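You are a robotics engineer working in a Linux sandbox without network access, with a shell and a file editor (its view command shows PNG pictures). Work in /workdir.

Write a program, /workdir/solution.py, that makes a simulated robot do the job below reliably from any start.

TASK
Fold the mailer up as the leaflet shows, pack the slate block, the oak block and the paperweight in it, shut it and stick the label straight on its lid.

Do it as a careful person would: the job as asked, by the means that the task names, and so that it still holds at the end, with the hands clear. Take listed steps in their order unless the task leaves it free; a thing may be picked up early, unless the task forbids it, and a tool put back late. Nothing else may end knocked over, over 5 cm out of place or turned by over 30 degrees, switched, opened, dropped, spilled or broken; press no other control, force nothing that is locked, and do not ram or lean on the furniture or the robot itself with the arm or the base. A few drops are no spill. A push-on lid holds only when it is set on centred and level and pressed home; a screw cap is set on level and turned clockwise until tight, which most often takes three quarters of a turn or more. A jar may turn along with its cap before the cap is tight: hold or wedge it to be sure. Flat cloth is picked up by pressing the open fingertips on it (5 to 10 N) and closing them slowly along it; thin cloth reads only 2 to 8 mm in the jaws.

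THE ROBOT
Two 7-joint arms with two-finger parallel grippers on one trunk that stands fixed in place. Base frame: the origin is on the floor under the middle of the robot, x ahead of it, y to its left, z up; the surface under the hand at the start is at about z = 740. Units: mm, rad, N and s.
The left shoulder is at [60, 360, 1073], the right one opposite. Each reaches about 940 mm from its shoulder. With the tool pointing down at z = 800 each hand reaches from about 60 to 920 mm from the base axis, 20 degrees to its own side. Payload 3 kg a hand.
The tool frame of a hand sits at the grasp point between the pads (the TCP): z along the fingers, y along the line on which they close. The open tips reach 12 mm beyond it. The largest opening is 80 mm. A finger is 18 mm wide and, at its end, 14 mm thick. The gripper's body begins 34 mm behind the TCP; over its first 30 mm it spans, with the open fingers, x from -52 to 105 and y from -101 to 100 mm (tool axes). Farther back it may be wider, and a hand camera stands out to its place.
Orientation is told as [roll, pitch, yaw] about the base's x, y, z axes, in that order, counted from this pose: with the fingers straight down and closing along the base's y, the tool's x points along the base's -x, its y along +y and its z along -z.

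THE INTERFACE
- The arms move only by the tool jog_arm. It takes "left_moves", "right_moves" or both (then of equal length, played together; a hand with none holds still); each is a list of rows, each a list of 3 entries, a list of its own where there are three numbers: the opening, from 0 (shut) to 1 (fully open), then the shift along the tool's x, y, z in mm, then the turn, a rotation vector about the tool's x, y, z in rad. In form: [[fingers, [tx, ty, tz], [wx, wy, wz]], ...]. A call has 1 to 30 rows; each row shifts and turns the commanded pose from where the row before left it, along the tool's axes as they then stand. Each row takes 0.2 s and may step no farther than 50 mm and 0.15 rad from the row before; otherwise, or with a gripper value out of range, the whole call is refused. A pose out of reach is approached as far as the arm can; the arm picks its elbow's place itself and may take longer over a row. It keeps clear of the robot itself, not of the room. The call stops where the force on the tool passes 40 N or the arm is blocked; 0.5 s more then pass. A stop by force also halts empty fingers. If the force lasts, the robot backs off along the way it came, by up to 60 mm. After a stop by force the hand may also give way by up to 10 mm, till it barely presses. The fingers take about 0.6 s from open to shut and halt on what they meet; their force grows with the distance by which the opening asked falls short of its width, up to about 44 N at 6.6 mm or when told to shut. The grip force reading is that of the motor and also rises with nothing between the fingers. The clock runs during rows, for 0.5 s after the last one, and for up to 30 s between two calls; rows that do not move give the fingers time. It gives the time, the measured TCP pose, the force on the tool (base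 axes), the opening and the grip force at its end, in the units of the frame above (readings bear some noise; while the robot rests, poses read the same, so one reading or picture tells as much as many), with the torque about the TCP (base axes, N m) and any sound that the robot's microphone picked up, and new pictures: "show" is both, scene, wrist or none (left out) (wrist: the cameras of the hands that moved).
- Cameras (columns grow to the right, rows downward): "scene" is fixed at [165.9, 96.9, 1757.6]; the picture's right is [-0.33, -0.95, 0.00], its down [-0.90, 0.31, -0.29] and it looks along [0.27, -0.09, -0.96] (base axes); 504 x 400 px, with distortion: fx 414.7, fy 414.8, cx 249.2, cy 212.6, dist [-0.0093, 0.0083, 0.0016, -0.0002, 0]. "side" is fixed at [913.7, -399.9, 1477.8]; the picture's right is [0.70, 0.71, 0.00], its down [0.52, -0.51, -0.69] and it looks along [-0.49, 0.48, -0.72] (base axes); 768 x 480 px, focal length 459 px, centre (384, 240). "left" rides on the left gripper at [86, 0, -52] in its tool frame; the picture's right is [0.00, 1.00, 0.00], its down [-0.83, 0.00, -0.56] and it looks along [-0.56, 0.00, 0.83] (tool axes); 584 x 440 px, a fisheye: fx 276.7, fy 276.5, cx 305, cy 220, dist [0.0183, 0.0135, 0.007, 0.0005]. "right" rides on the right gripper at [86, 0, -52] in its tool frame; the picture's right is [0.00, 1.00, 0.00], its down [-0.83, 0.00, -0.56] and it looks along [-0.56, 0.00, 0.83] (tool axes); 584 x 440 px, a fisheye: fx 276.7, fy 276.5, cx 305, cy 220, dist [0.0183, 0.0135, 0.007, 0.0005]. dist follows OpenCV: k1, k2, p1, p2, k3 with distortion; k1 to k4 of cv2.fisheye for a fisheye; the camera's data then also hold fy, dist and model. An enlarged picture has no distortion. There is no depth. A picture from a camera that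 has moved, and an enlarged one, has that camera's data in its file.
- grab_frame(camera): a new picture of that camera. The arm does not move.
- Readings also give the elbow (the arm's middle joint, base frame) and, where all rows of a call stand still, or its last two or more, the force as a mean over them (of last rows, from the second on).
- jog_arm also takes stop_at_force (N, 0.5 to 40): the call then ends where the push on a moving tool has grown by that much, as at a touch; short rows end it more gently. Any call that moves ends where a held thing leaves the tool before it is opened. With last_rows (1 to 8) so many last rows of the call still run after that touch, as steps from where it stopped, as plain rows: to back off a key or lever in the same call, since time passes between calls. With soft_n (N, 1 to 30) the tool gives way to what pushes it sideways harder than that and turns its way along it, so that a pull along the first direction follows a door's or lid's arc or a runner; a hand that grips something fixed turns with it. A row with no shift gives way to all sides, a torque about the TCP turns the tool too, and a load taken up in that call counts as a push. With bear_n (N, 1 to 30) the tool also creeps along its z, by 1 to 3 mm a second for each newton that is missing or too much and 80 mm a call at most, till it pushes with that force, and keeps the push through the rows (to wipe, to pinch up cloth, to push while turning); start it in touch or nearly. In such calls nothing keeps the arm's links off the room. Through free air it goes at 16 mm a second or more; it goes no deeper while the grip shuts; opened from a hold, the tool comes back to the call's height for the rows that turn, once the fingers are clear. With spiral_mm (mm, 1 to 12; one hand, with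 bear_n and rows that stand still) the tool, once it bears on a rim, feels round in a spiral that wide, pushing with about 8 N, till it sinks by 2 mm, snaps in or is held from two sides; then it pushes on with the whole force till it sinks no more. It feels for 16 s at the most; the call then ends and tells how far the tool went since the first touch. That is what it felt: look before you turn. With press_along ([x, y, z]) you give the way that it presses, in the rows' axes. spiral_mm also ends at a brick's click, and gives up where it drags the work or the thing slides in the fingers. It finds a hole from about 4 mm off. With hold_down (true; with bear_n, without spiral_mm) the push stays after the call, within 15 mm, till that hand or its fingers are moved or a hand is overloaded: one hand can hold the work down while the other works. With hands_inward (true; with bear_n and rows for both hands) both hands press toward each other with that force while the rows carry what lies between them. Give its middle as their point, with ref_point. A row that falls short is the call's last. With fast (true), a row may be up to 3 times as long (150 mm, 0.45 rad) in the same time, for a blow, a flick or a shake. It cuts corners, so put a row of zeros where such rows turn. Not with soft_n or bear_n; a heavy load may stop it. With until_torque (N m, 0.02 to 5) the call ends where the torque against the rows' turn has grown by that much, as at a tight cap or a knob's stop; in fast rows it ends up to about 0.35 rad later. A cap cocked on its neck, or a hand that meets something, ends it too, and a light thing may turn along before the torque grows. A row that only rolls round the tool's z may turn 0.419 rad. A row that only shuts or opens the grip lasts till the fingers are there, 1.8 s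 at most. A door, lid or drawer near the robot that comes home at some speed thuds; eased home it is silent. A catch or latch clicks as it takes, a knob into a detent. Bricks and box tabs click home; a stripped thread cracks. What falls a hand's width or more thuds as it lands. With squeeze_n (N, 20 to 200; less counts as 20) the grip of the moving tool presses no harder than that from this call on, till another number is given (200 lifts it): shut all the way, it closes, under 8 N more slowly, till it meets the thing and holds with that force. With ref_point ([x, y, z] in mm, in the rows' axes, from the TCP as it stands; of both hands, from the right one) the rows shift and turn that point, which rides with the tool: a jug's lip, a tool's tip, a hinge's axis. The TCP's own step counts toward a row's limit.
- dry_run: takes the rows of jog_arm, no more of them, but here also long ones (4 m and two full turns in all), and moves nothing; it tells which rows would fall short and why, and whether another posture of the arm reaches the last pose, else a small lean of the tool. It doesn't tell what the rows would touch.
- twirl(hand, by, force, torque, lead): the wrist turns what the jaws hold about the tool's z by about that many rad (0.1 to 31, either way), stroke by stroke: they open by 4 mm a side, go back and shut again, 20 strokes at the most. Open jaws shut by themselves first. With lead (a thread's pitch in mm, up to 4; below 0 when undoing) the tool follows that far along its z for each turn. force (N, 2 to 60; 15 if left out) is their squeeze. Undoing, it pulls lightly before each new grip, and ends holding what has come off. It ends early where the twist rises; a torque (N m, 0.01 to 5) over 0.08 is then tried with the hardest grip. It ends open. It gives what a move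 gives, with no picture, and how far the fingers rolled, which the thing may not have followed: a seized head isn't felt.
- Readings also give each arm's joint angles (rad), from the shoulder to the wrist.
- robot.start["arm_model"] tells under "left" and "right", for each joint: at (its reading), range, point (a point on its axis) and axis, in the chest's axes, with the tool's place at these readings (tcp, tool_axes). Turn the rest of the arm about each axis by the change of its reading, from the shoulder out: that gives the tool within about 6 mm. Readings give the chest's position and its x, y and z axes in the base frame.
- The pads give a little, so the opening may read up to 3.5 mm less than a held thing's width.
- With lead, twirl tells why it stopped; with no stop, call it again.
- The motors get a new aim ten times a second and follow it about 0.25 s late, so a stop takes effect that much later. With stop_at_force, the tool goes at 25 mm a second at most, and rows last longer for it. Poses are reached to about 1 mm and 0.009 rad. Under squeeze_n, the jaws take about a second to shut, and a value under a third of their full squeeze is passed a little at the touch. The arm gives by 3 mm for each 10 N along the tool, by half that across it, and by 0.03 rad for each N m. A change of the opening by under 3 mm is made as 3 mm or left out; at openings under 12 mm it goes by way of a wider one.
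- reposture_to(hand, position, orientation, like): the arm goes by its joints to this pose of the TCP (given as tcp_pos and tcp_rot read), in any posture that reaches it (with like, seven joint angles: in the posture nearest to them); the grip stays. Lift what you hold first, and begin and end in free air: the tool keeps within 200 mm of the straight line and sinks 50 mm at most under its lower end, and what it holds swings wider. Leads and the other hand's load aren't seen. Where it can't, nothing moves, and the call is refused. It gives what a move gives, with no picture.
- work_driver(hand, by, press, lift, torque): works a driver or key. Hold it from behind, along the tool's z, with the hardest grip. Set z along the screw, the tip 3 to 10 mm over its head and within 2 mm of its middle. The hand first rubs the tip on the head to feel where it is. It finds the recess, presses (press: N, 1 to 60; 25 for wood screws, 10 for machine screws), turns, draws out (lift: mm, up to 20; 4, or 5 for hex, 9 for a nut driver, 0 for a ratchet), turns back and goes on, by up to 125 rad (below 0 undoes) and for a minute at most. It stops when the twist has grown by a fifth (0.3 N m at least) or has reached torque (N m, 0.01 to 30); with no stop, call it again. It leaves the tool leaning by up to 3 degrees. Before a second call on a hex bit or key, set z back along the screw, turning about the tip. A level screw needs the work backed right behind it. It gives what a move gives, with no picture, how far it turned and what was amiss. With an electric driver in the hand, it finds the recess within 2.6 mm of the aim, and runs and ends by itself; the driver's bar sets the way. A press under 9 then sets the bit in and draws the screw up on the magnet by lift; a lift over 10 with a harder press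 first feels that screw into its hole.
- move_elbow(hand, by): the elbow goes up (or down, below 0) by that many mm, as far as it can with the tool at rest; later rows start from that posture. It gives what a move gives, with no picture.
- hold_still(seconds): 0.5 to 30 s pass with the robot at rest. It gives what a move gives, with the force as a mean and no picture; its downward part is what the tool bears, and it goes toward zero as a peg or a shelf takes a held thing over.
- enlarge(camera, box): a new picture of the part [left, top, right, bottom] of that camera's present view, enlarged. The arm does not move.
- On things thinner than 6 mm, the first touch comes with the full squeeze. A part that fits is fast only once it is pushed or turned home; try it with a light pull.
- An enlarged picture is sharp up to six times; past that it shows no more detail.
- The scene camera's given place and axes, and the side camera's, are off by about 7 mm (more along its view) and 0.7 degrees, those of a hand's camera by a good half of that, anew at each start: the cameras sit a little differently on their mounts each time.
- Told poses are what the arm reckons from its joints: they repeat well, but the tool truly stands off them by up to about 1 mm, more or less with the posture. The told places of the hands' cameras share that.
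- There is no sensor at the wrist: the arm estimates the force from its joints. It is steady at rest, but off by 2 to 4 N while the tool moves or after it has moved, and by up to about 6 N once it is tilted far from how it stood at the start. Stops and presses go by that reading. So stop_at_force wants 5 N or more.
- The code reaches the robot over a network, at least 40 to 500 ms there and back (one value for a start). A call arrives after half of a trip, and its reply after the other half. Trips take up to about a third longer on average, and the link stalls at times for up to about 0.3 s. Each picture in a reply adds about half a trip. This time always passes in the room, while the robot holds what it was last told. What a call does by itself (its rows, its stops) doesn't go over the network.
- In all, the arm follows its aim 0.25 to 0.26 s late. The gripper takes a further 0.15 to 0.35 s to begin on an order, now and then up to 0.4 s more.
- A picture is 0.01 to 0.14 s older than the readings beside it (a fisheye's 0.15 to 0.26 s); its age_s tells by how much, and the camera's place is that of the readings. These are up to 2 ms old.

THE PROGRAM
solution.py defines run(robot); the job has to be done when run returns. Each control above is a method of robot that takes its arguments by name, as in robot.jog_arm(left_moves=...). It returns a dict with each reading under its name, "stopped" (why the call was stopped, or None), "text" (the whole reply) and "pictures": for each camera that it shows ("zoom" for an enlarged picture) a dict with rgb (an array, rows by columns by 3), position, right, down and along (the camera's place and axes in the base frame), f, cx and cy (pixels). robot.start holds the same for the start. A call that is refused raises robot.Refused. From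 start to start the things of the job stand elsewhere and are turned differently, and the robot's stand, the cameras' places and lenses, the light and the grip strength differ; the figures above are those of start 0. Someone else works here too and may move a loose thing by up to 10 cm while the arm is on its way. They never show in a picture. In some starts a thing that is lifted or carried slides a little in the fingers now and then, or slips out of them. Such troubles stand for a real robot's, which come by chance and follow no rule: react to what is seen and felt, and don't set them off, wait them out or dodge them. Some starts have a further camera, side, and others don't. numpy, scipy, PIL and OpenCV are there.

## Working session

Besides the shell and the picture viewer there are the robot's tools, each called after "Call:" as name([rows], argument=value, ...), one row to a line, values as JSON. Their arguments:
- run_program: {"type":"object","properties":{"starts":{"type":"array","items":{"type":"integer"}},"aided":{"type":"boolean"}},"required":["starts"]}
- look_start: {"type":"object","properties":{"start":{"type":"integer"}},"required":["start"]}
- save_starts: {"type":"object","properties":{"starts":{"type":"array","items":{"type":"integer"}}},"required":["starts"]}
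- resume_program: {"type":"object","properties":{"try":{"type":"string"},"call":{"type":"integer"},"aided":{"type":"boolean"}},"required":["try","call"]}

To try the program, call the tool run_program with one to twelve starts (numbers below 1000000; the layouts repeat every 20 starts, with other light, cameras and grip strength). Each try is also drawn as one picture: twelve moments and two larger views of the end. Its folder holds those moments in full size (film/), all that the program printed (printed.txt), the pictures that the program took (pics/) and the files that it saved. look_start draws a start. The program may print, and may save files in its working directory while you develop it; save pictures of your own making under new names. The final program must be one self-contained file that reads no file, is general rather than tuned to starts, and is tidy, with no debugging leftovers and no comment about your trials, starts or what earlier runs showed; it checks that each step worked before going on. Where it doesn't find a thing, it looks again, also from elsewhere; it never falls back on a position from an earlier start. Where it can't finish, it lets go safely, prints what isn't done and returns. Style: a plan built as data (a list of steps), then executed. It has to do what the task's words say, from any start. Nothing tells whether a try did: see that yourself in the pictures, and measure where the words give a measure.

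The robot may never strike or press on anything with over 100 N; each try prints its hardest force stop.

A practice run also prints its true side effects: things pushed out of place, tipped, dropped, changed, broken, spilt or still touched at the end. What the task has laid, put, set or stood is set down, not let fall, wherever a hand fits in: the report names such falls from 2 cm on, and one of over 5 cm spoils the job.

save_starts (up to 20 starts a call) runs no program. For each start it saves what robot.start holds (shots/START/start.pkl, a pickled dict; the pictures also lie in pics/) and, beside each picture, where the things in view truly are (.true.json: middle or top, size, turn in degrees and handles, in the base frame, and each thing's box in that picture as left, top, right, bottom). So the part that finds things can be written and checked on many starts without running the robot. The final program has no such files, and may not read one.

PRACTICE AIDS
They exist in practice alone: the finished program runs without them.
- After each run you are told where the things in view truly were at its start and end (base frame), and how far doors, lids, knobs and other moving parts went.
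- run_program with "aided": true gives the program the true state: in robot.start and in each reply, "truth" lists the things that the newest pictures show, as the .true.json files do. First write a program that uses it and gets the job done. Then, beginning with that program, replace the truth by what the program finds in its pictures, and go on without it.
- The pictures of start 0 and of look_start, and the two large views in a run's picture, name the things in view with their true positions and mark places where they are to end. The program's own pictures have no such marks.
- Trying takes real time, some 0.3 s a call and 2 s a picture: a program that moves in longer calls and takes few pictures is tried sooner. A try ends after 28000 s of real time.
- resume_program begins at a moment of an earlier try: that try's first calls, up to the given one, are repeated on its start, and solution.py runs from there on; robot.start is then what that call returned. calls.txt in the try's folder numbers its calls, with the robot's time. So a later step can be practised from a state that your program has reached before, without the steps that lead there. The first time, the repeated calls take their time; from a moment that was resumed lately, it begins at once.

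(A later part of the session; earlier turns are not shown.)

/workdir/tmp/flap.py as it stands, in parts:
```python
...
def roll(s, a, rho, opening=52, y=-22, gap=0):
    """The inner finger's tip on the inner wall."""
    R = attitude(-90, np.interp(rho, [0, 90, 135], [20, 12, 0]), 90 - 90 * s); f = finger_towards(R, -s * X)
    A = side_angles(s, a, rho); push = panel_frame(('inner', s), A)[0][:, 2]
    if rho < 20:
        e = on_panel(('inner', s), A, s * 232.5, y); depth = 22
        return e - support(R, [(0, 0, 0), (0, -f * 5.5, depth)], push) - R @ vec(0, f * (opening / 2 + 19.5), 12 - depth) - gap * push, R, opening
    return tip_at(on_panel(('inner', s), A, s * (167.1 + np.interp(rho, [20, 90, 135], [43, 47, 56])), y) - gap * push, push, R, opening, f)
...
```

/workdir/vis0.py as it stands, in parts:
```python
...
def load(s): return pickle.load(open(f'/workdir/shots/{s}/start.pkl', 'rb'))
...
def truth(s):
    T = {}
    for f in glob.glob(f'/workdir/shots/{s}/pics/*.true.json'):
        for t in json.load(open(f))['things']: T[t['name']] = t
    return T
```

```bash
cd /workdir && cat tmp/dev2.py; echo ------; cat tmp/pack.py; echo ------; cat tmp/lab.py; echo -----; cat tmp/e44.py; echo -----; cat tmp/e45.py; echo -----; cat tmp/fake2.py; echo ----; cat tmp/layouts.py; cat vis0.py
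```

```text
np.set_printoptions(precision=1, suppress=True, linewidth=200)
import time
EDGE = [250,350,350,350,250,350,350,450,350,200,250,200,350,300,250,250,300,300,400,250]
def things(r):
    t = r.get('truth') or []
    if isinstance(t, dict): t = t['things']
    return {x['name']: x for x in t}
SHORT = {'left':'l','right':'r','front':'F','back':'B','wall':'','ear':'e','outer':'O','inner':'I','top':'T','lid':'L','wing':'w','tuck':'K','flap':'','mailer':''}
KEY = {'F': 'front', 'B': 'back', 'L': 'lid', 'K': 'tuck'}
for c, s in (('r', 1), ('l', -1)):
    KEY.update({c + 'Fe': ('front ear', s), c + 'Be': ('back ear', s), c + 'O': ('outer', s), c + 'T': ('rim', s), c + 'I': ('inner', s), c + 'Lw': ('wing', s)})
def short(r): return {''.join(SHORT.get(w, w) for w in n.split()): x['now'] for n, x in things(r).items() if 'now' in x and n.startswith('mailer')}
QUIET = set()
def status(job):
    r = job.arms.last; m = things(r).get('mailer', {})
    return (f"t={r['t']:.0f} [{' '.join(f'{k}={v:.0f}' for k, v in sorted(short(r).items()) if abs(v) > 1.5 and k not in QUIET)}] m{np.round(m.get('centre', [0])).astype(int)},{m.get('yaw')},{m.get('tilt')} "
            + ' '.join(f"{h[0]}{np.round(job.push(h)).astype(int)}" for h in HANDS))
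_call = Arms.call
CALLS = [0]
LINK, SEEN, THINGS = {}, {}, {}
def call(self, name, **kw):
    before = self.joints(); poses = {h: self.pose(h) for h in HANDS}
    _call(self, name, **kw); CALLS[0] += 1; SEEN.update({KEY[k]: v for k, v in short(self.last).items()}); THINGS.update(things(self.last))
    for h in HANDS:
        q = np.array(kw['like']) if kw.get('hand') == h and 'like' in kw else None
        if kw.get(h + '_moves') and not self.last['stopped']:
            (p, R), q = poses[h], before[h]
            for o, d, w in kw[h + '_moves']:
                p = p + R @ d; R = R @ Rotation.from_rotvec(w).as_matrix(); q = LINK[h].follow(q[None], p, R)[0][0]
        if q is not None and abs(q - self.joints()[h]).max() > .2:
            print(f"   DEVIATES {self.last['t']} {name} {h} from {before[h].round(2).tolist()} model {q.round(2).tolist()} real {self.joints()[h].round(2).tolist()}")
    notes = [l for l in self.last['text'].split('\n') if not l.startswith(('t:', 'left_', 'right_', 'chest', 'stopped in', 'left joints', 'right joints', 'truth', 'picture', 'stops so far')) and l.strip()]
    if notes: print('   NOTE', self.last['t'], ' / '.join(notes)[:220])
Arms.call = call
VERBOSE = [False]
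def execute(self, steps, postures):
    self.frame = BASE
    for index, step in enumerate(steps):
        self.posture = postures.get(index)
        getattr(self, type(step).__name__.lower())(*step)
        if VERBOSE[0] and isinstance(step, (Move, Wait, Press)): print('  ', index, type(step).__name__[0], status(self))
Job.execute = execute
def mirrored_angles(angles, side): return {(k[0], k[1] * side) if isinstance(k, tuple) else k: v for k, v in angles.items()}
def room(edge, bench):
    return [(BASE, (-500, bench + 890, -800), (2000, 2000, 2000)), (BASE, (edge - 20, -2000, -800), (2000, bench, 125)),
            (BASE, (edge + 380, -2000, 0), (2000, bench - 20, 240)), (BASE, (edge + 500, -150, 0), (2000, 400, 130)), (BASE, (edge + 560, -150, 0), (2000, 400, 280))]
LOOKOUT = {'left': (vec(440, 320, 320), attitude(150), FULL), 'right': (vec(440, -290, 320), attitude(215), FULL)}
def plan(job, place, build, boxes, variant, at_least=-np.inf):
    steps = [Within(place), *build(mirrored_angles(job.angles, place.side), **variant), Within(BASE)]
    steps += [Reach(h, LOOKOUT[h], HIGH) for h in HANDS if h in variant.values()]
    cloud = cKDTree(place.seen_from(1).points(mailer_points(job.angles)))
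    margin, postures = Rehearsal(steps, job.arms.aim).choose(job.linkages, job.arms.joints(), boxes, cloud, at_least)
    return margin, steps, postures, cloud
def do(job, name, build, boxes, *variants):
    """aided: builds, rehearses and runs one plan"""
    THINGS.update(things(job.arms.last)); m = THINGS['mailer']; job.angles.update(SEEN); t = time.time()
    got = [(plan(job, Place(*m['centre'][:2], m['yaw'], side), build, boxes, v), side, v) for side, v in variants]
    (margin, steps, postures, cloud), side, v = max(got, key=lambda g: g[0][0])
    print(name, side, v, f'margins {[round(g[0][0]) for g in got]} in {time.time() - t:.1f}s; call {CALLS[0]}')
    for line in explain(job, steps, postures, boxes, cloud) if postures else []: print('     ', line)
    job.execute(steps, postures); print(' =', status(job))
LR, RL = dict(holder='left', worker='right'), dict(holder='right', worker='left')
def run(robot):
    job = Job(robot) if 'arm_model' in robot.start else None
    if job is None:
        import pickle; robot.start['arm_model'] = pickle.loads(MODEL); job = Job(robot)
    job.angles = {}; LINK.update(job.linkages)
    try: main(job)
    except Setback as e: print('SETBACK', e, status(job), {h: q.round(2).tolist() for h, q in job.arms.joints().items()})
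MODEL = b'\x80\x04\x95\xad\x06\x00\x00\x00\x00\x00\x00}\x94(\x8c\x04left\x94}\x94(\x8c\x02at\x94]\x94(G?\xd0\x12\xd7s\x18\xfcPG\xbf\xc8\xd2\n\xfa/\x05\xa7G?\xb9\xb11e\xd3\x99pG@\x03\xf98\x9bR\x00~G?\x9a\xa2]\x8dy\xd0\xa6G?\xea\xd1\xcc\x10\x0ej\xfdG?\xd5D\x91)\x88\x8f\x86e\x8c\x05range\x94]\x94(]\x94(G\xc0\x06\xe6\x12\x83\x90B\xd9G@\x06\xe6\x12\x83\x90B\xd9e]\x94(G\xbf\xfb\xa5e\x7f\xb6\x99\x85G?\xfb\xa5e\x7f\xb6\x99\x85e]\x94(G\xc0\x06\xe6\x12\x83\x90B\xd9G@\x06\xe6\x12\x83\x90B\xd9e]\x94(G?\xba\xce\xee\x0f<\xb3\xe5G@\x08K\x82\x7f\xa1\xa0\xcfe]\x94(G\xc0\x06\xe6\x12\x83\x90B\xd9G@\x06\xe6\x12\x83\x90B\xd9e]\x94(G\xbf\xe2nC\xaay\xbb\xaeG@\x08\xfe=\x1c\xc1\x00\xe7e]\x94(G\xc0\r.\x92O"}\x03G@\x00\x9d\x92\xb7\xfe\x08\xafee\x8c\x05point\x94]\x94(]\x94(G@N\x00\x00\x00\x00\x00\x00G@v\x80\x00\x00\x00\x00\x00G\x00\x00\x00\x00\x00\x00\x00\x00e]\x94(G@N\x00\x00\x00\x00\x00\x00G@v\x80\x00\x00\x00\x00\x00G\x00\x00\x00\x00\x00\x00\x00\x00e]\x94(G?\xf0\x00\x00\x00\x00\x00\x00G@wq\x99\x99\x99\x99\x9aG@sa\x99\x99\x99\x99\x9ae]\x94(G@S@\x00\x00\x00\x00\x00G@u\xb1\x99\x99\x99\x99\x9aG@t^fffffe]\x94(G@x\xe4\xcc\xcc\xcc\xcc\xcdG@m@\x00\x00\x00\x00\x00G@`I\x99\x99\x99\x99\x9ae]\x94(G@x\xe4\xcc\xcc\xcc\xcc\xcdG@m@\x00\x00\x00\x00\x00G@`I\x99\x99\x99\x99\x9ae]\x94(G@~\x16fffffG@i\xa9\x99\x99\x99\x99\x9aG@7L\xcc\xcc\xcc\xcc\xcdee\x8c\x04axis\x94]\x94(]\x94(G\x00\x00\x00\x00\x00\x00\x00\x00G\x00\x00\x00\x00\x00\x00\x00\x00G\xbf\xf0\x00\x00\x00\x00\x00\x00e]\x94(G?\xcf\xd2\x1f\xf2\xe4\x8e\x8aG?\xee\xfe\xc5m\\\xfa\xadG\x00\x00\x00\x00\x00\x00\x00\x00e]\x94(G?\xc7\xe5\xc9\x1d\x14\xe3\xbdG\xbf\xa8\x86YJ\xf4\xf0\xd8G\xbf\xeff\xcfA\xf2\x12\xd7e]\x94(G?\xd5\xeb\x85\x1e\xb8Q\xecG?\xee\x0e\xbe\xdf\xa4?\xe6G?\x93\xc3a\x13@N\xa5e]\x94(G\xbf\xe6|\x84\xb5\xdc\xc6?G?\xcf\n=p\xa3\xd7\nG?\xe5g\xa0\xf9\tk\xbae]\x94(G?\xd4\xe0u\xf6\xfd!\xffG?\xee?\xe5\xc9\x1d\x14\xe4G\x00\x00\x00\x00\x00\x00\x00\x00e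]\x94(G\x00\x00\x00\x00\x00\x00\x00\x00G\x00\x00\x00\x00\x00\x00\x00\x00G?\xf0\x00\x00\x00\x00\x00\x00ee\x8c\x06slides\x94]\x94(\x89\x89\x89\x89\x89\x89\x89e\x8c\x03tcp\x94]\x94(G@~\x16fffffG@i\xa9\x99\x99\x99\x99\x9aG\xc0S,\xcc\xcc\xcc\xcc\xcde\x8c\ttool_axes\x94]\x94(]\x94(G\xbf\xf0\x00\x00\x00\x00\x00\x00G\xbf\x1a6\xe2\xeb\x1cC-G\x00\x00\x00\x00\x00\x00\x00\x00e]\x94(G\xbf\x1a6\xe2\xeb\x1cC-G?\xf0\x00\x00\x00\x00\x00\x00G\x00\x00\x00\x00\x00\x00\x00\x00e]\x94(G\x00\x00\x00\x00\x00\x00\x00\x00G\x00\x00\x00\x00\x00\x00\x00\x00G\xbf\xf0\x00\x00\x00\x00\x00\x00eeu\x8c\x05right\x94}\x94(h\x03]\x94(G?\xd3D\xbb\x1a\xf3\xa1MG\xbf\xa2:)\xc7y\xa6\xb5G?\xb3\x92:)\xc7y\xa7G@\x00\xee\xb7\x02`,\x91G?a\x1f\x0c4\xc1\xa8\xacG?\xf1\x06\xad-\xcb\x14fG?\xd8\x1a\xde\xa8\x97c^eh\x05]\x94(]\x94(G\xc0\x06\xe6\x12\x83\x90B\xd9G@\x06\xe6\x12\x83\x90B\xd9e]\x94(G\xbf\xfb\xa5e\x7f\xb6\x99\x85G?\xfb\xa5e\x7f\xb6\x99\x85e]\x94(G\xc0\x06\xe6\x12\x83\x90B\xd9G@\x06\xe6\x12\x83\x90B\xd9e]\x94(G?\xba\xce\xee\x0f<\xb3\xe5G@\x08K\x82\x7f\xa1\xa0\xcfe]\x94(G\xc0\x06\xe6\x12\x83\x90B\xd9G@\x06\xe6\x12\x83\x90B\xd9e]\x94(G\xbf\xe2nC\xaay\xbb\xaeG@\x08\xfe=\x1c\xc1\x00\xe7e]\x94(G\xc0\r.\x92O"}\x03G@\x00\x9d\x92\xb7\xfe\x08\xafeeh\x0e]\x94(]\x94(G@N\x00\x00\x00\x00\x00\x00G\xc0v\x80\x00\x00\x00\x00\x00G\x00\x00\x00\x00\x00\x00\x00\x00e]\x94(G@N\x00\x00\x00\x00\x00\x00G\xc0v\x80\x00\x00\x00\x00\x00G\x00\x00\x00\x00\x00\x00\x00\x00e]\x94(G@H\xa6fffffG\xc0v\xb4\xcc\xcc\xcc\xcc\xcdG@s\xbc\xcc\xcc\xcc\xcc\xcde]\x94(G@_y\x99\x99\x99\x99\x9aG\xc0t\xcefffffG@s\xeb33333e]\x94(G@}\xb0\x00\x00\x00\x00\x00G\xc0h\\\xcc\xcc\xcc\xcc\xcdG@ic33333e]\x94(G@}\xb0\x00\x00\x00\x00\x00G\xc0h\\\xcc\xcc\xcc\xcc\xcdG@ic33333e]\x94(G@\x81d\x00\x00\x00\x00\x00G\xc0dY\x99\x99\x99\x99\x9aG@W\xf333333eeh\x17]\x94(]\x94(G\x00\x00\x00\x00\x00\x00\x00\x00G\x00\x00\x00\x00\x00\x00\x00\x00G?\xf0\x00\x00\x00\x00\x00\x00e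]\x94(G\xbf\xd2\xf9\xdb"\xd0\xe5`G?\xee\x8f\\(\xf5\xc2\x8fG\x00\x00\x00\x00\x00\x00\x00\x00e]\x94(G\xbf\xa1[W>\xab6zG\xbf\x85\x81\x06$\xdd/\x1bG?\xef\xfb\x15\xb5s\xea\xb3e]\x94(G\xbf\xd7\x93\xdd\x97\xf6+kG?\xed\xbfH\x7f\xcb\x92:G\xbff\x1eOv_\xd8\xaee]\x94(G?\xe9\xf9rGE8\xefG?\xd4\x7f\xcb\x92:)\xc7G\xbf\xdfA\xf2\x12\xd7s\x19e]\x94(G\xbf\xd7\x85\x1e\xb8Q\xeb\x85G?\xed\xc2\x8f\\(\xf5\xc3G\xbfJ6\xe2\xeb\x1cC-e]\x94(G\xbfie+\xd3\xc3a\x13G\xbfa4\x04\xeaJ\x8c\x15G\xbf\xf0\x00\x00\x00\x00\x00\x00eeh ]\x94(\x89\x89\x89\x89\x89\x89\x89eh"]\x94(G@\x81a\x99\x99\x99\x99\x9aG\xc0d`\x00\x00\x00\x00\x00G\xc0\x10\xcc\xcc\xcc\xcc\xcc\xcdeh$]\x94(]\x94(G\xbf\xf0\x00\x00\x00\x00\x00\x00G?:6\xe2\xeb\x1cC-G?ie+\xd3\xc3a\x13e]\x94(G?3\xa9*0U2aG?\xf0\x00\x00\x00\x00\x00\x00G\xbfa4\x04\xeaJ\x8c\x15e]\x94(G\xbfie+\xd3\xc3a\x13G\xbfa4\x04\xeaJ\x8c\x15G\xbf\xf0\x00\x00\x00\x00\x00\x00eeuu.'
def explain(job, steps, postures, boxes, cloud):
    """which margin is the least on each leg"""
    r = Rehearsal(steps, job.arms.aim); out = []; now = job.arms.joints(); tracks = {h: [None] * len(r.frames) for h in HANDS}; legs = []
    for hand, index, first in r.legs:
        L = job.linkages[hand]; q = (now[hand] if index is None else postures[index])[None]; q0 = q[0]; qs = []; worst = 0
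        for i, pose in enumerate(r.poses_of(hand, first)):
            a, miss = L.follow(q, *pose[:2]); worst = max(worst, abs(a - q).max() / .7, miss[0] / 25); q = a; qs.append(q[0]); tracks[hand][first + i] = q[0]
        legs.append((hand, index, first, np.array(qs), worst, now[hand])); now[hand] = q[0]
    for hand, index, first, qs, worst, before in legs:
        L = job.linkages[hand]; o = HANDS[hand == 'left']; ob = job.linkages[o].balls(np.array(tracks[o][first:first + len(qs)]))
        def parts(qs, sl, ob):
            b = L.balls(qs); s = np.minimum(qs - L.range[:, 0], L.range[:, 1] - qs).min(0)
            d = {f'q{s.argmin() + 1}': 200 * s.min(), 'straight': 200 * (qs[:, 3].min() - .55), 'cloud': cloud_clearance(b[:, sl], cloud).min(), 'table': (b[:, sl, 2] - b[:, sl, 3]).min() - TABLE,
                 'self': gap(b[:, UPPER_ARM], b[:, FOREARM.stop - 5:]).min() - 20, 'other': (gap_between_arms(b, ob) if sl == FOREARM else gap(b, ob)).min() - 15}
            d.update({f'box{i}': clearance(b[:, sl], [x]).min() for i, x in enumerate(boxes)}); return d
        d = parts(qs, FOREARM, ob); d['strain'] = 80 * (1 - worst); d['hands'] = gap(L.balls(qs)[:, 24:39], ob[:, 24:39]).min()
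        if index is not None: d.update({'way ' + k: v for k, v in parts(np.linspace(before, qs[0], 7)[1:-1], slice(7, None), ob[:1]).items()})
        low = {k: round(v) for k, v in d.items() if v < 25}
        if low: out.append(f'{hand}{index} {low} q={qs[0].round(1).tolist()}')
    return out
------
BLOCKS = {'oak block': (56, 44, 16), 'paperweight': (52, 40, 18), 'slate block': (70, 34, 16)}
def pick(j, h, name):
    t = things(j.arms.last).get(name) or j.seen[name]; size = BLOCKS[name]
    b = (t['yaw'] - 70) % 180 + 70
    w = j.M((vec(*t['centre'][:2], TABLE + size[2] + 4), attitude(b), size[1] + 24))
    if j.aim(h)[0][2] < 200: j.go({h: [(vec(280, -10, 120), None, None), (vec(280, w[0][1], 120), None, None)]})
    j.travel(h, sh(w, 0, 0, 25), 120 if j.aim(h)[0][2] < 200 else 290); j.go({h: w}, 10); j.go({h: (None, None, 0)}, squeeze_n=200)
    j.go({h: sh(j.aim(h), 0, 0, 100)}, 20); j.log(f'picked {j.arms.width(h)}')
def put(j, h, name, xs):
    size = BLOCKS[name]; R = attitude(-90); y = -6
    j.locate(); j.go({h: [(vec(280, j.aim(h)[0][1], 120), R, None), (vec(280, -10, 120), R, None)]}); j.travel(h, (vec(xs[0], y, 60), R, 0), 120)
    j.go({h: (vec(xs[0], y, 44), R, 0)}, 8)
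    j.go({h: (vec(xs[0], y, 30), R, 0)}, 2.5, stop_at_force=5); z = j.at(h)[2]; j.log(f'touch {z:.1f}')
    j.go({h: [(vec(x, y, z + 2), R, 0) for x in xs]}, 4); j.log('moved')
    j.go({h: (None, None, size[1] + 5)}); j.go({h: sh(j.aim(h), 0, 0, 75)}, 15); j.log('put')
    for n, t in things(j.arms.last).items():
        if n in BLOCKS: print('   ', n, j.Rm.T @ (vec(*t['centre']) - j.c), t['yaw'], t['tilt'])
def pack(j, h='right'):
    for name, xs in (('oak block', [-26]), ('paperweight', [24, -11, -8]), ('slate block', [34])):
        pick(j, h, name); put(j, h, name, xs)
------
def runs(job, steps, boxes, cloud=None):
    m, postures = Rehearsal(steps, job.arms.aim).choose(job.linkages, job.arms.joints(), boxes, cloud or cKDTree(np.zeros((1, 3))))
    print('margin', round(m), CALLS); job.execute(steps, postures)
def show(job):
    t = things(job.arms.last); L = t.get('label', {}); print('   ', job.arms.last['t'], [v for k, v in L.items() if k not in ('name', 'size')], t.get('label feeder', {}).get('centre'), t.get('mailer', {}).get('centre'), job.arms.width('left'), job.push('left'), job.push('right'))
def snap(hand, box=None):
    def f(job):
        r = job.arms.robot.grab_frame(camera=hand)
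        if box: job.arms.robot.enlarge(camera=hand, box=box)
    return Call(f)
S = Call(show)
-----
def main(job):
    B = room(350, -350); P = Place(692, 383, -107)
    R = rot(X, 45) @ attitude(0)
    def pad(y, z, opening): return vec(0, -42.5 + y, 75 + z) - R @ vec(0, finger_towards(R, -Z) * opening / 2, -3), R, opening
    steps = [Within(P), Reach('left', pad(-40, -5, 30), 200), move('left', pad(0, -5, 30), 8), S, snap('left')]
    for at in ((0, 2), (1.5, 9), (6, 18)): steps += [move('left', pad(*at, 30), 2), S]
    steps += [snap('left'), move('left', opened(pad(6, 18, 30), 0), 10, squeeze_n=200), S, snap('left')]
    for s in (20, 40, 60, 80):
        steps += [move('left', pad(16.6 + .29 * s, 28.6 + .71 * s, 0), 4), S, snap('left')]
    steps += [move('left', pad(0, 150, 0), 15), S, snap('left')]
    runs(job, steps, B)
-----
def main(job):
    B = room(350, -350); P = Place(470, 24, -83); job.arms.aim['left'] = opened(job.arms.aim['left'], 0)
    R = rot(X, 45) @ attitude(0); x0 = 15
    def hold(chord, r, opening=0): return vec(x0, 44, 69.5) + r * vec(0, -np.cos(np.radians(chord)), np.sin(np.radians(chord))) + 3 * R[:, 2], R, opening
    pin = tip_at(vec(x0, 26, 69), -Z, attitude(90, 45, 90), 16)
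    def dab(y): return tip_at(vec(x0, y, 69.5 - (51.5 - y) * .03), -Z, attitude(90, 10, 90), 16)
    steps = [Within(P), Reach('left', shifted(hold(49, 85), z=20), 200), move('left', hold(49, 85), 4), S]
    for at in ((44, 85), (35, 84.5), (25, 83), (18, 82)): steps += [move('left', hold(*at), 4), S]
    steps += [snap('left'), Reach('right', backed(pin, 40), 200), move('right', shifted(pin, z=8), 8), snap('right'), *bear_down('right', pin, 10), S, snap('left')]
    steps += [move('left', hold(18, 82, 0), 4), move('left', shifted(hold(18, 82, 16), 0, 5.6, 5.6), 4), S, snap('left')]
    for d in (0, 4, 8, 14, 22, 32): steps += [move('left', shifted(hold(18, 82, 16), 0, 5.6 - d, 5.6), 2), S]
    steps += [snap('left'), move('left', backed(shifted(hold(18, 82, 16), 0, -30, 6), 70), 10), S, let_up('right', pin), S, snap('left')]
    runs(job, steps, B)
    steps = [Within(P), Reach('left', P.local_pose(BASE.pose(LOOKOUT['left'])), HIGH)]
    for y in (36, 19, 2, -15, -32): steps += [move('right', shifted(dab(y), z=8), 10), *bear_down('right', dab(y), 9), S, move('right', shifted(dab(y), z=8), 5)]
    steps += [move('right', shifted(dab(0), 0, 0, 90), 15), S, snap('right')]
    runs(job, steps, B); print(things(job.arms.last).get('label'))
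-----
"""kinematic stand-in for quick checks of planning"""
import sys, pickle, numpy as np
exec(open('/workdir/solution.py').read())
class Fake:
    class Refused(Exception): pass
    def __init__(s, n, mailer):
        s.start = pickle.load(open(f'/workdir/shots/{n}/start.pkl', 'rb')); s.r = dict(s.start); s.K = {h: Linkage(s.start, h) for h in HANDS}
        s.r['truth'] = s.start['truth'] = [{'name': 'mailer', 'centre': [*mailer[:2], 741], 'yaw': mailer[2], 'tilt': 0}]; s.r['text'] = ''; s.r['stopped'] = None
    def put(s, h, q, p, R):
        s.r[h + '_joint angles'] = q; s.r[h + '_tcp_pos'] = p; s.r[h + '_tcp_rot'] = Rotation.from_matrix(R @ DOWN).as_euler('xyz')
    def jog_arm(s, **kw):
        s.r['stopped'] = 'as much as was asked' if 'stop_at_force' in kw else None
        for h in HANDS:
            p, R = vec(*s.r[h + '_tcp_pos']), Rotation.from_euler('xyz', s.r[h + '_tcp_rot']).as_matrix() @ DOWN; q = vec(*s.r[h + '_joint angles'])
            for o, d, w in kw.get(h + '_moves', []):
                assert np.linalg.norm(d) <= 50 and np.linalg.norm(w) <= .15
                p = p + R @ d; R = R @ Rotation.from_rotvec(w).as_matrix(); q = s.K[h].follow(q[None], p, R)[0][0]; s.r[h + '_gripper_width'] = max(o * 80, 2); s.r['t'] += .2 / sum(k.endswith('moves') for k in kw)
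            s.put(h, q, p, R)
        s.r['t'] += .7; return dict(s.r)
    def reposture_to(s, hand, position, orientation, like):
        s.r['stopped'] = None; s.r['t'] += 3
        s.put(hand, vec(*like), vec(*position), Rotation.from_euler('xyz', orientation).as_matrix() @ DOWN); return dict(s.r)
    def hold_still(s, seconds): s.r['t'] += seconds; return dict(s.r)
if __name__ == '__main__':
    _m = main
    def main(job):
        class V(list):
            def __setitem__(s, i, v): pass
        globals()['VERBOSE'] = V([False]); _m(job)
    run(Fake(int(sys.argv[1]), list(map(float, sys.argv[2:5]))))
----
LAY = [(357.0, 135.0, -65.0), (612.0, 166.0, 177.0), (471.0, 0.0, -68.0), (644.0, 215.0, -35.0), (358.0, 77.0, -74.0), (543.0, 164.0, -99.0), (562.0, 141.0, -55.0), (611.0, 207.0, -100.0), (555.0, 78.0, -90.0), (356.0, 194.0, -97.0), (387.0, 94.0, -128.0), (350.0, 243.0, -115.0), (484.0, 141.0, -129.0), (459.0, 174.0, 150.0), (364.0, 50.0, -78.0), (375.0, 118.0, -120.0), (525.0, 28.0, -2.0), (535.0, 118.0, -71.0), (523.0, 149.0, -88.0), (381.0, 53.0, -71.0)]
EDGE = [250,350,350,350,250,350,350,450,350,200,250,200,350,300,250,250,300,300,400,250]
import numpy as np, cv2, pickle, json, glob
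def project(c, P):
    """base-frame points -> pixels of picture c, and whether they lie ahead of it"""
    Q = (np.asarray(P, float) - np.asarray(c['position'], float)) @ np.array([c['right'], c['down'], c['along']], float).T
    z = np.maximum(Q[..., 2], 1e-6); x = Q[..., 0] / z; y = Q[..., 1] / z
    d = c.get('dist'); ok = Q[..., 2] > 1
    if d is not None and len(d):
        r2 = x * x + y * y
        if 'fish' in str(c.get('model')):
            r = np.sqrt(r2) + 1e-12; t = np.arctan(r)
            k = t * (1 + d[0] * t**2 + d[1] * t**4 + d[2] * t**6 + d[3] * t**8) / r
            x, y = x * k, y * k; ok &= t < 1.2
        else:
            k = 1 + d[0] * r2 + d[1] * r2**2 + d[4] * r2**3; ok &= r2 < 1.5
            x, y = x * k + 2 * d[2] * x * y + d[3] * (r2 + 2 * x * x), y * k + d[2] * (r2 + 2 * y * y) + 2 * d[3] * x * y
    return np.stack([c['f'] * x + c['cx'], c.get('fy', c['f']) * y + c['cy']], -1), ok
def top(c, z=740, xr=(150, 1000), yr=(-500, 650), res=2.):
    xs = np.arange(xr[1], xr[0], -res); ys = np.arange(yr[1], yr[0], -res)
    P = np.stack(np.broadcast_arrays(xs[:, None], ys[None, :], np.float64(z)), -1)
    uv, ok = project(c, P); uv[~ok] = -10
    return cv2.remap(c['rgb'], uv[..., 0].astype(np.float32), uv[..., 1].astype(np.float32), cv2.INTER_LINEAR)
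def load(s): return pickle.load(open(f'/workdir/shots/{s}/start.pkl', 'rb'))
def loadpic(p):
    c = json.load(open(p[:-4] + '.json')); c['rgb'] = cv2.imread(p)[..., ::-1].copy(); return c
def truth(s):
    T = {}
    for f in glob.glob(f'/workdir/shots/{s}/pics/*.true.json'):
        for t in json.load(open(f))['things']: T[t['name']] = t
    return T
```

```bash
cd /workdir && ls start0/pics shots/8 shots/8/pics runs | head -120; cat shots/8/pics/*scene*.true.json | head -c 2500
```

```text
runs:
002_start6
003_start18
004_start8
005_start8
006_start8
007_start16
008_start16
009_start16
010_start16
011_start16
012_start16
013_start16
014_start16
015_start16
016_start16
017_start16
018_start16
019_start16
020_start16
021_start8
022_start9
023_start8
024_start8
025_start8
026_start8
027_start13
027_start15
027_start7
028_start3
029_start8
030_start8
031_start8
032_start8
033_start8
034_start8
035_start8
036_start8
037_start8
038_start8
039_start8
040_start8
041_start8
042_start8
043_start8
044_start8
045_start8
046_start8
047_start8
048_start8
049_start8
050_start8
051_start8
052_start8
053_start8
054_start8
055_start8
056_start8
057_start8
058_start8
059_start8
060_start8
061_start8
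062_start8
063_start8
064_start8
065_start8
066_start8
067_start8
068_start8
069_start8

shots/8:
pics
start.pkl

shots/8/pics:
000_left.json
000_left.png
000_left.true.json
000_right.json
000_right.png
000_right.true.json
000_scene.json
000_scene.png
000_scene.true.json
000_side.json
000_side.png
000_side.true.json

start0/pics:
000_left.json
000_left.png
000_right.json
000_right.png
000_scene.json
000_scene.png
000_side.json
000_side.png
{"time_s": 0.0, "things": [{"name": "mailer", "centre": [555.0, 78.0, 741.0], "size": [186.0, 103.0, 3.0], "yaw": -90.0, "tilt": 0, "foot_top_z": [740.0, 743.0], "box": [182, 186, 228, 244]}, {"name": "slate block", "centre": [777.0, -94.0, 748.0], "size": [70.0, 34.0, 16.0], "yaw": -9.0, "tilt": 0, "foot_top_z": [740.0, 756.0], "box": [281, 225, 305, 242]}, {"name": "mailer inside", "top": [559.0, 78.0, 743.0], "size": [142.0, 76.0], "yaw": -90.0}, {"name": "oak block", "centre": [777.0, -162.0, 748.0], "size": [56.0, 44.0, 16.0], "yaw": 4.0, "tilt": 0, "foot_top_z": [740.0, 756.0], "box": [292, 242, 315, 263]}, {"name": "paperweight", "centre": [607.0, -241.0, 749.0], "size": [52.0, 40.0, 18.0], "yaw": -11.0, "tilt": 0, "foot_top_z": [740.0, 758.0], "box": [270, 291, 277, 307]}, {"name": "label", "centre": [692.0, 383.0, 815.0], "size": [60.0, 85.0, 0.0], "yaw": -107.0, "tilt": 0, "foot_top_z": [814.0, 816.0], "box": [191, 105, 219, 124]}, {"name": "mailer left front ear", "centre": [473.0, 191.0, 741.0], "handles": [[476.0, 208.0, 741.0]], "moves": "turns", "axis": [1.0, -0.01, 0.0], "pivot": [470.0, 168.0, 741.0], "now": -0.0, "shut_open": [90.0, 0.0], "box": [162, 188, 182, 207]}, {"name": "mailer left outer wall", "centre": [556.0, 205.0, 741.0], "moves": "turns", "axis": [1.0, -0.01, 0.0], "pivot": [556.0, 171.0, 741.0], "now":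 -0.0, "shut_open": [90.0, 0.0], "box": [174, 169, 210, 199]}, {"name": "mailer left wall top", "centre": [556.0, 242.0, 741.0], "moves": "turns", "axis": [1.0, -0.01, 0.0], "pivot": [556.0, 238.0, 741.0], "now": -0.0, "shut_open": [90.0, 0.0], "box": [174, 169, 202, 182]}, {"name": "mailer left inner wall", "centre": [557.0, 278.0, 741.0], "handles": [[557.0, 303.0, 741.0]], "moves": "turns", "axis": [1.0, -0.01, 0.0], "pivot": [556.0, 245.0, 741.0], "now": -0.0, "shut_open": [90.0, 0.0], "box": [168, 153, 201, 180]}, {"name": "mailer front wall", "centre": [471.0, 78.0, 741.0], "moves": "turns", "axis": [0.01, 1.0, 0.0], "pivot": [504.0, 78.0, 741.0], "now": 0.0, "shut_open": [90.0, 0.0], "box": [164, 200, 202, 254]}, {"name": "mailer left back ear", "centre": [640.0, 190.0, 741.0], "handles": [[636.0, 207.0, 741.0]], "moves": "turns", "axis": [1.0, -0.01, 0.0], "pivot": [642.0, 167.0, 741.0], "now": 0.0, "shut_open": [90.0, 0.0], "box": [207, 169, 228, 186]}, {"name": "mailer back wall", "centre": [640.0, 77.0, 741.0], "moves": "turns", "axis": [-0.01, -1.0, 0.0], "pivot": [607.0, 77.0, 741.0], "now": -0.0, "shut_open": [90
```

View /workdir/start0/pics/000_side.png

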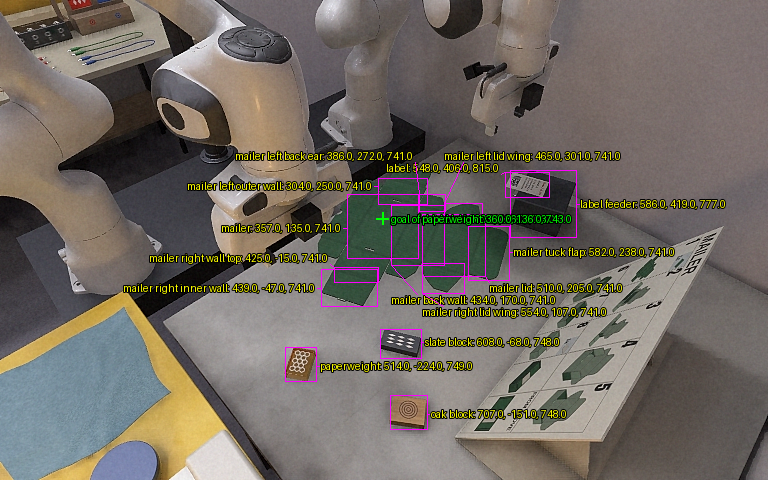

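```bash
cd /workdir && for d in runs/026* runs/027* runs/028*; do ls -la --time-style=full-iso $d | head -8; tail -1 $d/calls.txt; done; ls -la --time-style=full-iso tmp/e1[5-9].py tmp/e2[0-1].py; ls runs/065_start8/* | head -40
```

```text
total 1016
drwxr-xr-x  4 agent agent   4096 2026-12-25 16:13:54.334067852 +0000 .
drwxr-xr-x 72 agent agent   4096 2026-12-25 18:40:42.334067852 +0000 ..
-rw-r--r--  1 agent agent  12331 1970-01-01 00:00:00.000000000 +0000 calls.txt
drwxr-xr-x  2 agent agent   4096 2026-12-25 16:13:54.222067852 +0000 film
-rw-r--r--  1 agent agent 981208 1970-01-01 00:00:00.000000000 +0000 film.png
drwxr-xr-x  2 agent agent   4096 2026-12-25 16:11:01.045962504 +0000 pics
-rw-r--r--  1 agent agent   1746 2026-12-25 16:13:49.106398612 +0000 printed.txt
649 129.4 s dry_run
total 928
drwxr-xr-x  4 agent agent   4096 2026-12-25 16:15:18.018067852 +0000 .
drwxr-xr-x 72 agent agent   4096 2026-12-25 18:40:42.334067852 +0000 ..
-rw-r--r--  1 agent agent     96 1970-01-01 00:00:00.000000000 +0000 calls.txt
drwxr-xr-x  2 agent agent   4096 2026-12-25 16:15:18.010067852 +0000 film
-rw-r--r--  1 agent agent 907410 1970-01-01 00:00:00.000000000 +0000 film.png
drwxr-xr-x  2 agent agent   4096 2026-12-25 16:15:11.090210010 +0000 pics
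-rw-r--r--  1 agent agent    340 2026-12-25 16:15:14.658355385 +0000 printed.txt
6 5.2 s jog_arm
total 1236
drwxr-xr-x  4 agent agent    4096 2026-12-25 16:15:40.858067852 +0000 .
drwxr-xr-x 72 agent agent    4096 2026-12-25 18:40:42.334067852 +0000 ..
-rw-r--r--  1 agent agent     511 1970-01-01 00:00:00.000000000 +0000 calls.txt
drwxr-xr-x  2 agent agent    4096 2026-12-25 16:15:40.846067852 +0000 film
-rw-r--r--  1 agent agent 1223876 1970-01-01 00:00:00.000000000 +0000 film.png
drwxr-xr-x  2 agent agent    4096 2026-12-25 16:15:10.903758042 +0000 pics
-rw-r--r--  1 agent agent     974 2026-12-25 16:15:36.786067852 +0000 printed.txt
29 64.9 s jog_arm
total 1304
drwxr-xr-x  4 agent agent    4096 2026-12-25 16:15:46.738067852 +0000 .
drwxr-xr-x 72 agent agent    4096 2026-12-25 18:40:42.334067852 +0000 ..
-rw-r--r--  1 agent agent     547 1970-01-01 00:00:00.000000000 +0000 calls.txt
drwxr-xr-x  2 agent agent    4096 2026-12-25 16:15:46.722067852 +0000 film
-rw-r--r--  1 agent agent 1290570 1970-01-01 00:00:00.000000000 +0000 film.png
drwxr-xr-x  2 agent agent    4096 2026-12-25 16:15:11.270067852 +0000 pics
-rw-r--r--  1 agent agent     972 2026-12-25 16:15:42.639475029 +0000 printed.txt
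31 73.8 s jog_arm
total 1180
drwxr-xr-x  4 agent agent    4096 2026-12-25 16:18:01.906067852 +0000 .
drwxr-xr-x 72 agent agent    4096 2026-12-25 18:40:42.334067852 +0000 ..
-rw-r--r--  1 agent agent     470 1970-01-01 00:00:00.000000000 +0000 calls.txt
drwxr-xr-x  2 agent agent    4096 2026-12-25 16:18:01.898067852 +0000 film
-rw-r--r--  1 agent agent 1150884 1970-01-01 00:00:00.000000000 +0000 film.png
drwxr-xr-x  2 agent agent    4096 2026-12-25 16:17:43.084704183 +0000 pics
-rw-r--r--  1 agent agent    2273 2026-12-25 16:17:58.313685145 +0000 printed.txt
27 56.8 s jog_arm
-rw-r--r-- 1 agent agent  554 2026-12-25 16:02:22.438067852 +0000 tmp/e15.py
-rw-r--r-- 1 agent agent   38 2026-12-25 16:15:01.935406569 +0000 tmp/e16.py
-rw-r--r-- 1 agent agent 1777 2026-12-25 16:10:52.000433793 +0000 tmp/e17.py
-rw-r--r-- 1 agent agent 1322 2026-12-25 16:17:34.614067852 +0000 tmp/e18.py
-rw-r--r-- 1 agent agent   56 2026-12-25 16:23:37.618067852 +0000 tmp/e19.py
-rw-r--r-- 1 agent agent 2105 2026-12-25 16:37:39.182067852 +0000 tmp/e20.py
-rw-r--r-- 1 agent agent  807 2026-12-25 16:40:44.931585014 +0000 tmp/e21.py
runs/065_start8/calls.txt
runs/065_start8/film.png
runs/065_start8/printed.txt
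runs/065_start8/solution.py

runs/065_start8/film:
00_529s.png
01_558s.png
02_558s.png
03_590s.png
04_590s.png
05_623s.png
06_623s.png
07_657s.png
08_657s.png
09_693s.png
10_693s.png
11_701s.png
```

```bash
cd /workdir && ls runs/069_start8/pics | head; cat runs/069_start8/pics/$(ls runs/069_start8/pics | head -1); df -h /workdir | tail -1; free -g | head -2; python3 - <<'E'
from vis0 import *
import itertools
for s in range(20):
    T=truth(s); B={n:t for n,t in T.items() if n in('slate block','oak block','paperweight')}
    def pts(t):
        a=np.radians(t['yaw']); R=np.array([[np.cos(a),-np.sin(a)],[np.sin(a),np.cos(a)]]); l,w=t['size'][:2]
        c=np.array([(l,w),(-l,w),(-l,-w),(l,-w)])/2
        return np.vstack([np.linspace(p,q,20) for p,q in zip(c,np.roll(c,-1,0))])@R.T+t['centre'][:2]
    g=[round(np.linalg.norm(pts(a)[:,None]-pts(b)[None],axis=2).min()) for a,b in itertools.combinations(B.values(),2)]
    print(s,{n[:3]:(*map(int,t['centre'][:2]),int(t['yaw'])) for n,t in B.items()},g,[(*map(int,T[n]['centre'][:2]),T[n]['yaw']) for n in('label',) if n in T])
d=load(8); print(d.keys(), d['pictures']['left'].keys())
E
grep -h "margins" runs/06[3-5]*/printed.txt; cat tmp/e42.py tmp/e43.py 2>/dev/null
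```

```text
421_left.json
421_left.png
430_left.json
430_left.png
434_right.json
434_right.png
438_left.json
438_left.png
441_left.json
441_left.png
{"position": [592.4, 323.6, 998.9], "right": [-0.6736, 0.2099, -0.7086], "down": [-0.1368, 0.9068, 0.3987], "along": [0.7264, 0.3655, -0.5821], "f": 276.7, "cx": 305.0, "cy": 220.0, "fy": 276.5, "dist": [0.0183, 0.0135, 0.007, 0.0005], "model": "fisheye", "age_s": 0.239}/dev/vda        252G  1.8G   80G   3% /
               total        used        free      shared  buff/cache   available
Mem:               3           0           3           0           0           3
0 {'sla': (608, -68, -150), 'oak': (707, -151, -143), 'pap': (514, -224, -55)} [83, 115, 151] [(548, 406, -72.0)]
1 {'sla': (634, -288, 50), 'oak': (725, -261, -24), 'pap': (569, -191, 28)} [21, 68, 111] [(641, 435, -90.0)]
2 {'sla': (669, -121, -83), 'oak': (579, -265, 3), 'pap': (421, -274, -80)} [98, 237, 107] [(689, 335, -80.0)]
3 {'sla': (705, -178, -93), 'oak': (508, 22, 2), 'pap': (458, -54, 125)} [210, 215, 29] [(565, 516, -92.0)]
4 {'sla': (545, -211, -137), 'oak': (641, -278, 62), 'pap': (608, -115, -73)} [68, 47, 104] [(566, 387, -122.0)]
5 {'sla': (696, -118, -97), 'oak': (619, -36, -175), 'pap': (474, -141, 60)} [43, 172, 112] [(720, 420, -122.0)]
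6 {'sla': (675, -180, -86), 'oak': (784, -316, -102), 'pap': (612, -241, -172)} [102, 25, 131] [(742, 436, -100.0)]
7 {'sla': (701, -182, -124), 'oak': (681, -299, -125), 'pap': (767, -47, -128)} [46, 86, 204] [(755, 388, -102.0)]
8 {'sla': (777, -94, -9), 'oak': (777, -162, 4), 'pap': (607, -241, -11)} [22, 159, 121] [(692, 383, -107.0)]
9 {'sla': (605, -1, -135), 'oak': (422, -135, 94), 'pap': (514, -164, 42)} [156, 119, 36] [(448, 459, -52.0)]
10 {'sla': (683, -136, 97), 'oak': (537, -265, 153), 'pap': (552, -171, 69)} [130, 87, 42] [(622, 342, -64.0)]
11 {'sla': (422, -46, -8), 'oak': (520, -85, -6), 'pap': (509, 26, -40)} [39, 58, 56] [(536, 454, -116.0)]
12 {'sla': (701, -135, 49), 'oak': (595, -157, -124), 'pap': (792, -147, -95)} [37, 37, 143] [(695, 438, -115.0)]
13 {'sla': (719, -74, 42), 'oak': (639, -233, 38), 'pap': (542, -130, -57)} [105, 122, 91] [(643, 427, -67.0)]
14 {'sla': (692, -154, 94), 'oak': (603, -119, -155), 'pap': (684, 31, 82)} [35, 121, 104] [(430, 490, -124.0)]
15 {'sla': (679, -91, 163), 'oak': (614, -231, -137), 'pap': (527, -216, 97)} [101, 133, 29] [(612, 353, -58.0)]
16 {'sla': (704, -99, -112), 'oak': (647, -202, -29), 'pap': (492, -184, -17)} [59, 160, 96] [(697, 447, -111.0)]
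17 {'sla': (431, -170, -37), 'oak': (605, -190, -127), 'pap': (765, -137, 159)} [104, 266, 100] [(543, 395, -82.0)]
18 {'sla': (814, -150, -90), 'oak': (659, -68, -178), 'pap': (729, -253, -1)} [112, 64, 144] [(647, 379, -83.0)]
19 {'sla': (643, -136, 156), 'oak': (552, -152, -166), 'pap': (321, -218, -45)} [26, 265, 182] [(545, 410, -78.0)]
dict_keys(['stopped', 'text', 't', 'left_tcp_pos', 'left_tcp_rot', 'left_wrist_force', 'left_ft_torque', 'left_gripper_width', 'left_grasp_force', 'left_joint angles', 'left_elbow', 'right_tcp_pos', 'right_tcp_rot', 'right_wrist_force', 'right_ft_torque', 'right_gripper_width', 'right_grasp_force', 'right_joint angles', 'right_elbow', 'chest position', 'chest axes', 'pictures', 'arm_model']) dict_keys(['position', 'right', 'down', 'along', 'f', 'cx', 'cy', 'fy', 'dist', 'model', 'age_s', 'rgb'])
tuck 1 {'holder': 'right', 'worker': 'left'} margins [-27, 25] in 0.8s; call 0
lid 1 {'worker': 'left'} margins [9, 11] in 0.3s; call 23
wing L -1 {'holder': 'right', 'worker': 'left'} margins [50] in 0.4s; call 36
wing L -1 {'holder': 'right', 'worker': 'left'} margins [46] in 0.4s; call 0
wing R 1 {'holder': 'left', 'worker': 'right'} margins [34] in 0.4s; call 18
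wings 1 {'holder': 'left', 'worker': 'right'} margins [37] in 0.3s; call 36
shut 1 {'worker': 'right'} margins [45, 45] in 0.4s; call 47
shut -1 {'holder': 'right', 'worker': 'left'} margins [19, 47] in 0.9s; call 0
def main(job):
    VERBOSE[0] = True; B = room(350, -350); QUIET.update('lI lO lT rI rO rT lFe rFe lBe rBe lLw rLw'.split())
    job.angles = {'front': 89.5, 'back': 89.5, 'lid': 39, 'tuck': 40, **{(n, s): 90 for n in ('front ear', 'back ear', 'outer', 'rim', 'inner', 'wing') for s in (1, -1)}}
    do(job, 'shut', shut_lid, B, (1, LR), (-1, RL))
def reach(job, hand, pose, boxes, height=HIGH):
    steps = [Reach(hand, pose, height)]
    m, postures = Rehearsal(steps, job.arms.aim).choose(job.linkages, job.arms.joints(), boxes, cKDTree(np.zeros((1, 3))))
    print('reach', round(m)); job.execute(steps, postures)
def main(job):
    B = room(350, -350); P = Place(692, 383, -107); R = job.arms.robot
    for local in ((vec(0, -90, 170), attitude(-90, 25, -90), FULL), (vec(70, -30, 110), attitude(0, 30, 0), FULL)):
        p = BASE.local_pose(P.pose(local)); reach(job, 'left', p, B)
        r = R.grab_frame(camera='left'); c = r['pictures']['left']
        print({k: v for k, v in things(r).items() if 'label' in k})
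        R.enlarge(camera='left', box=[160, 40, 450, 260])
```

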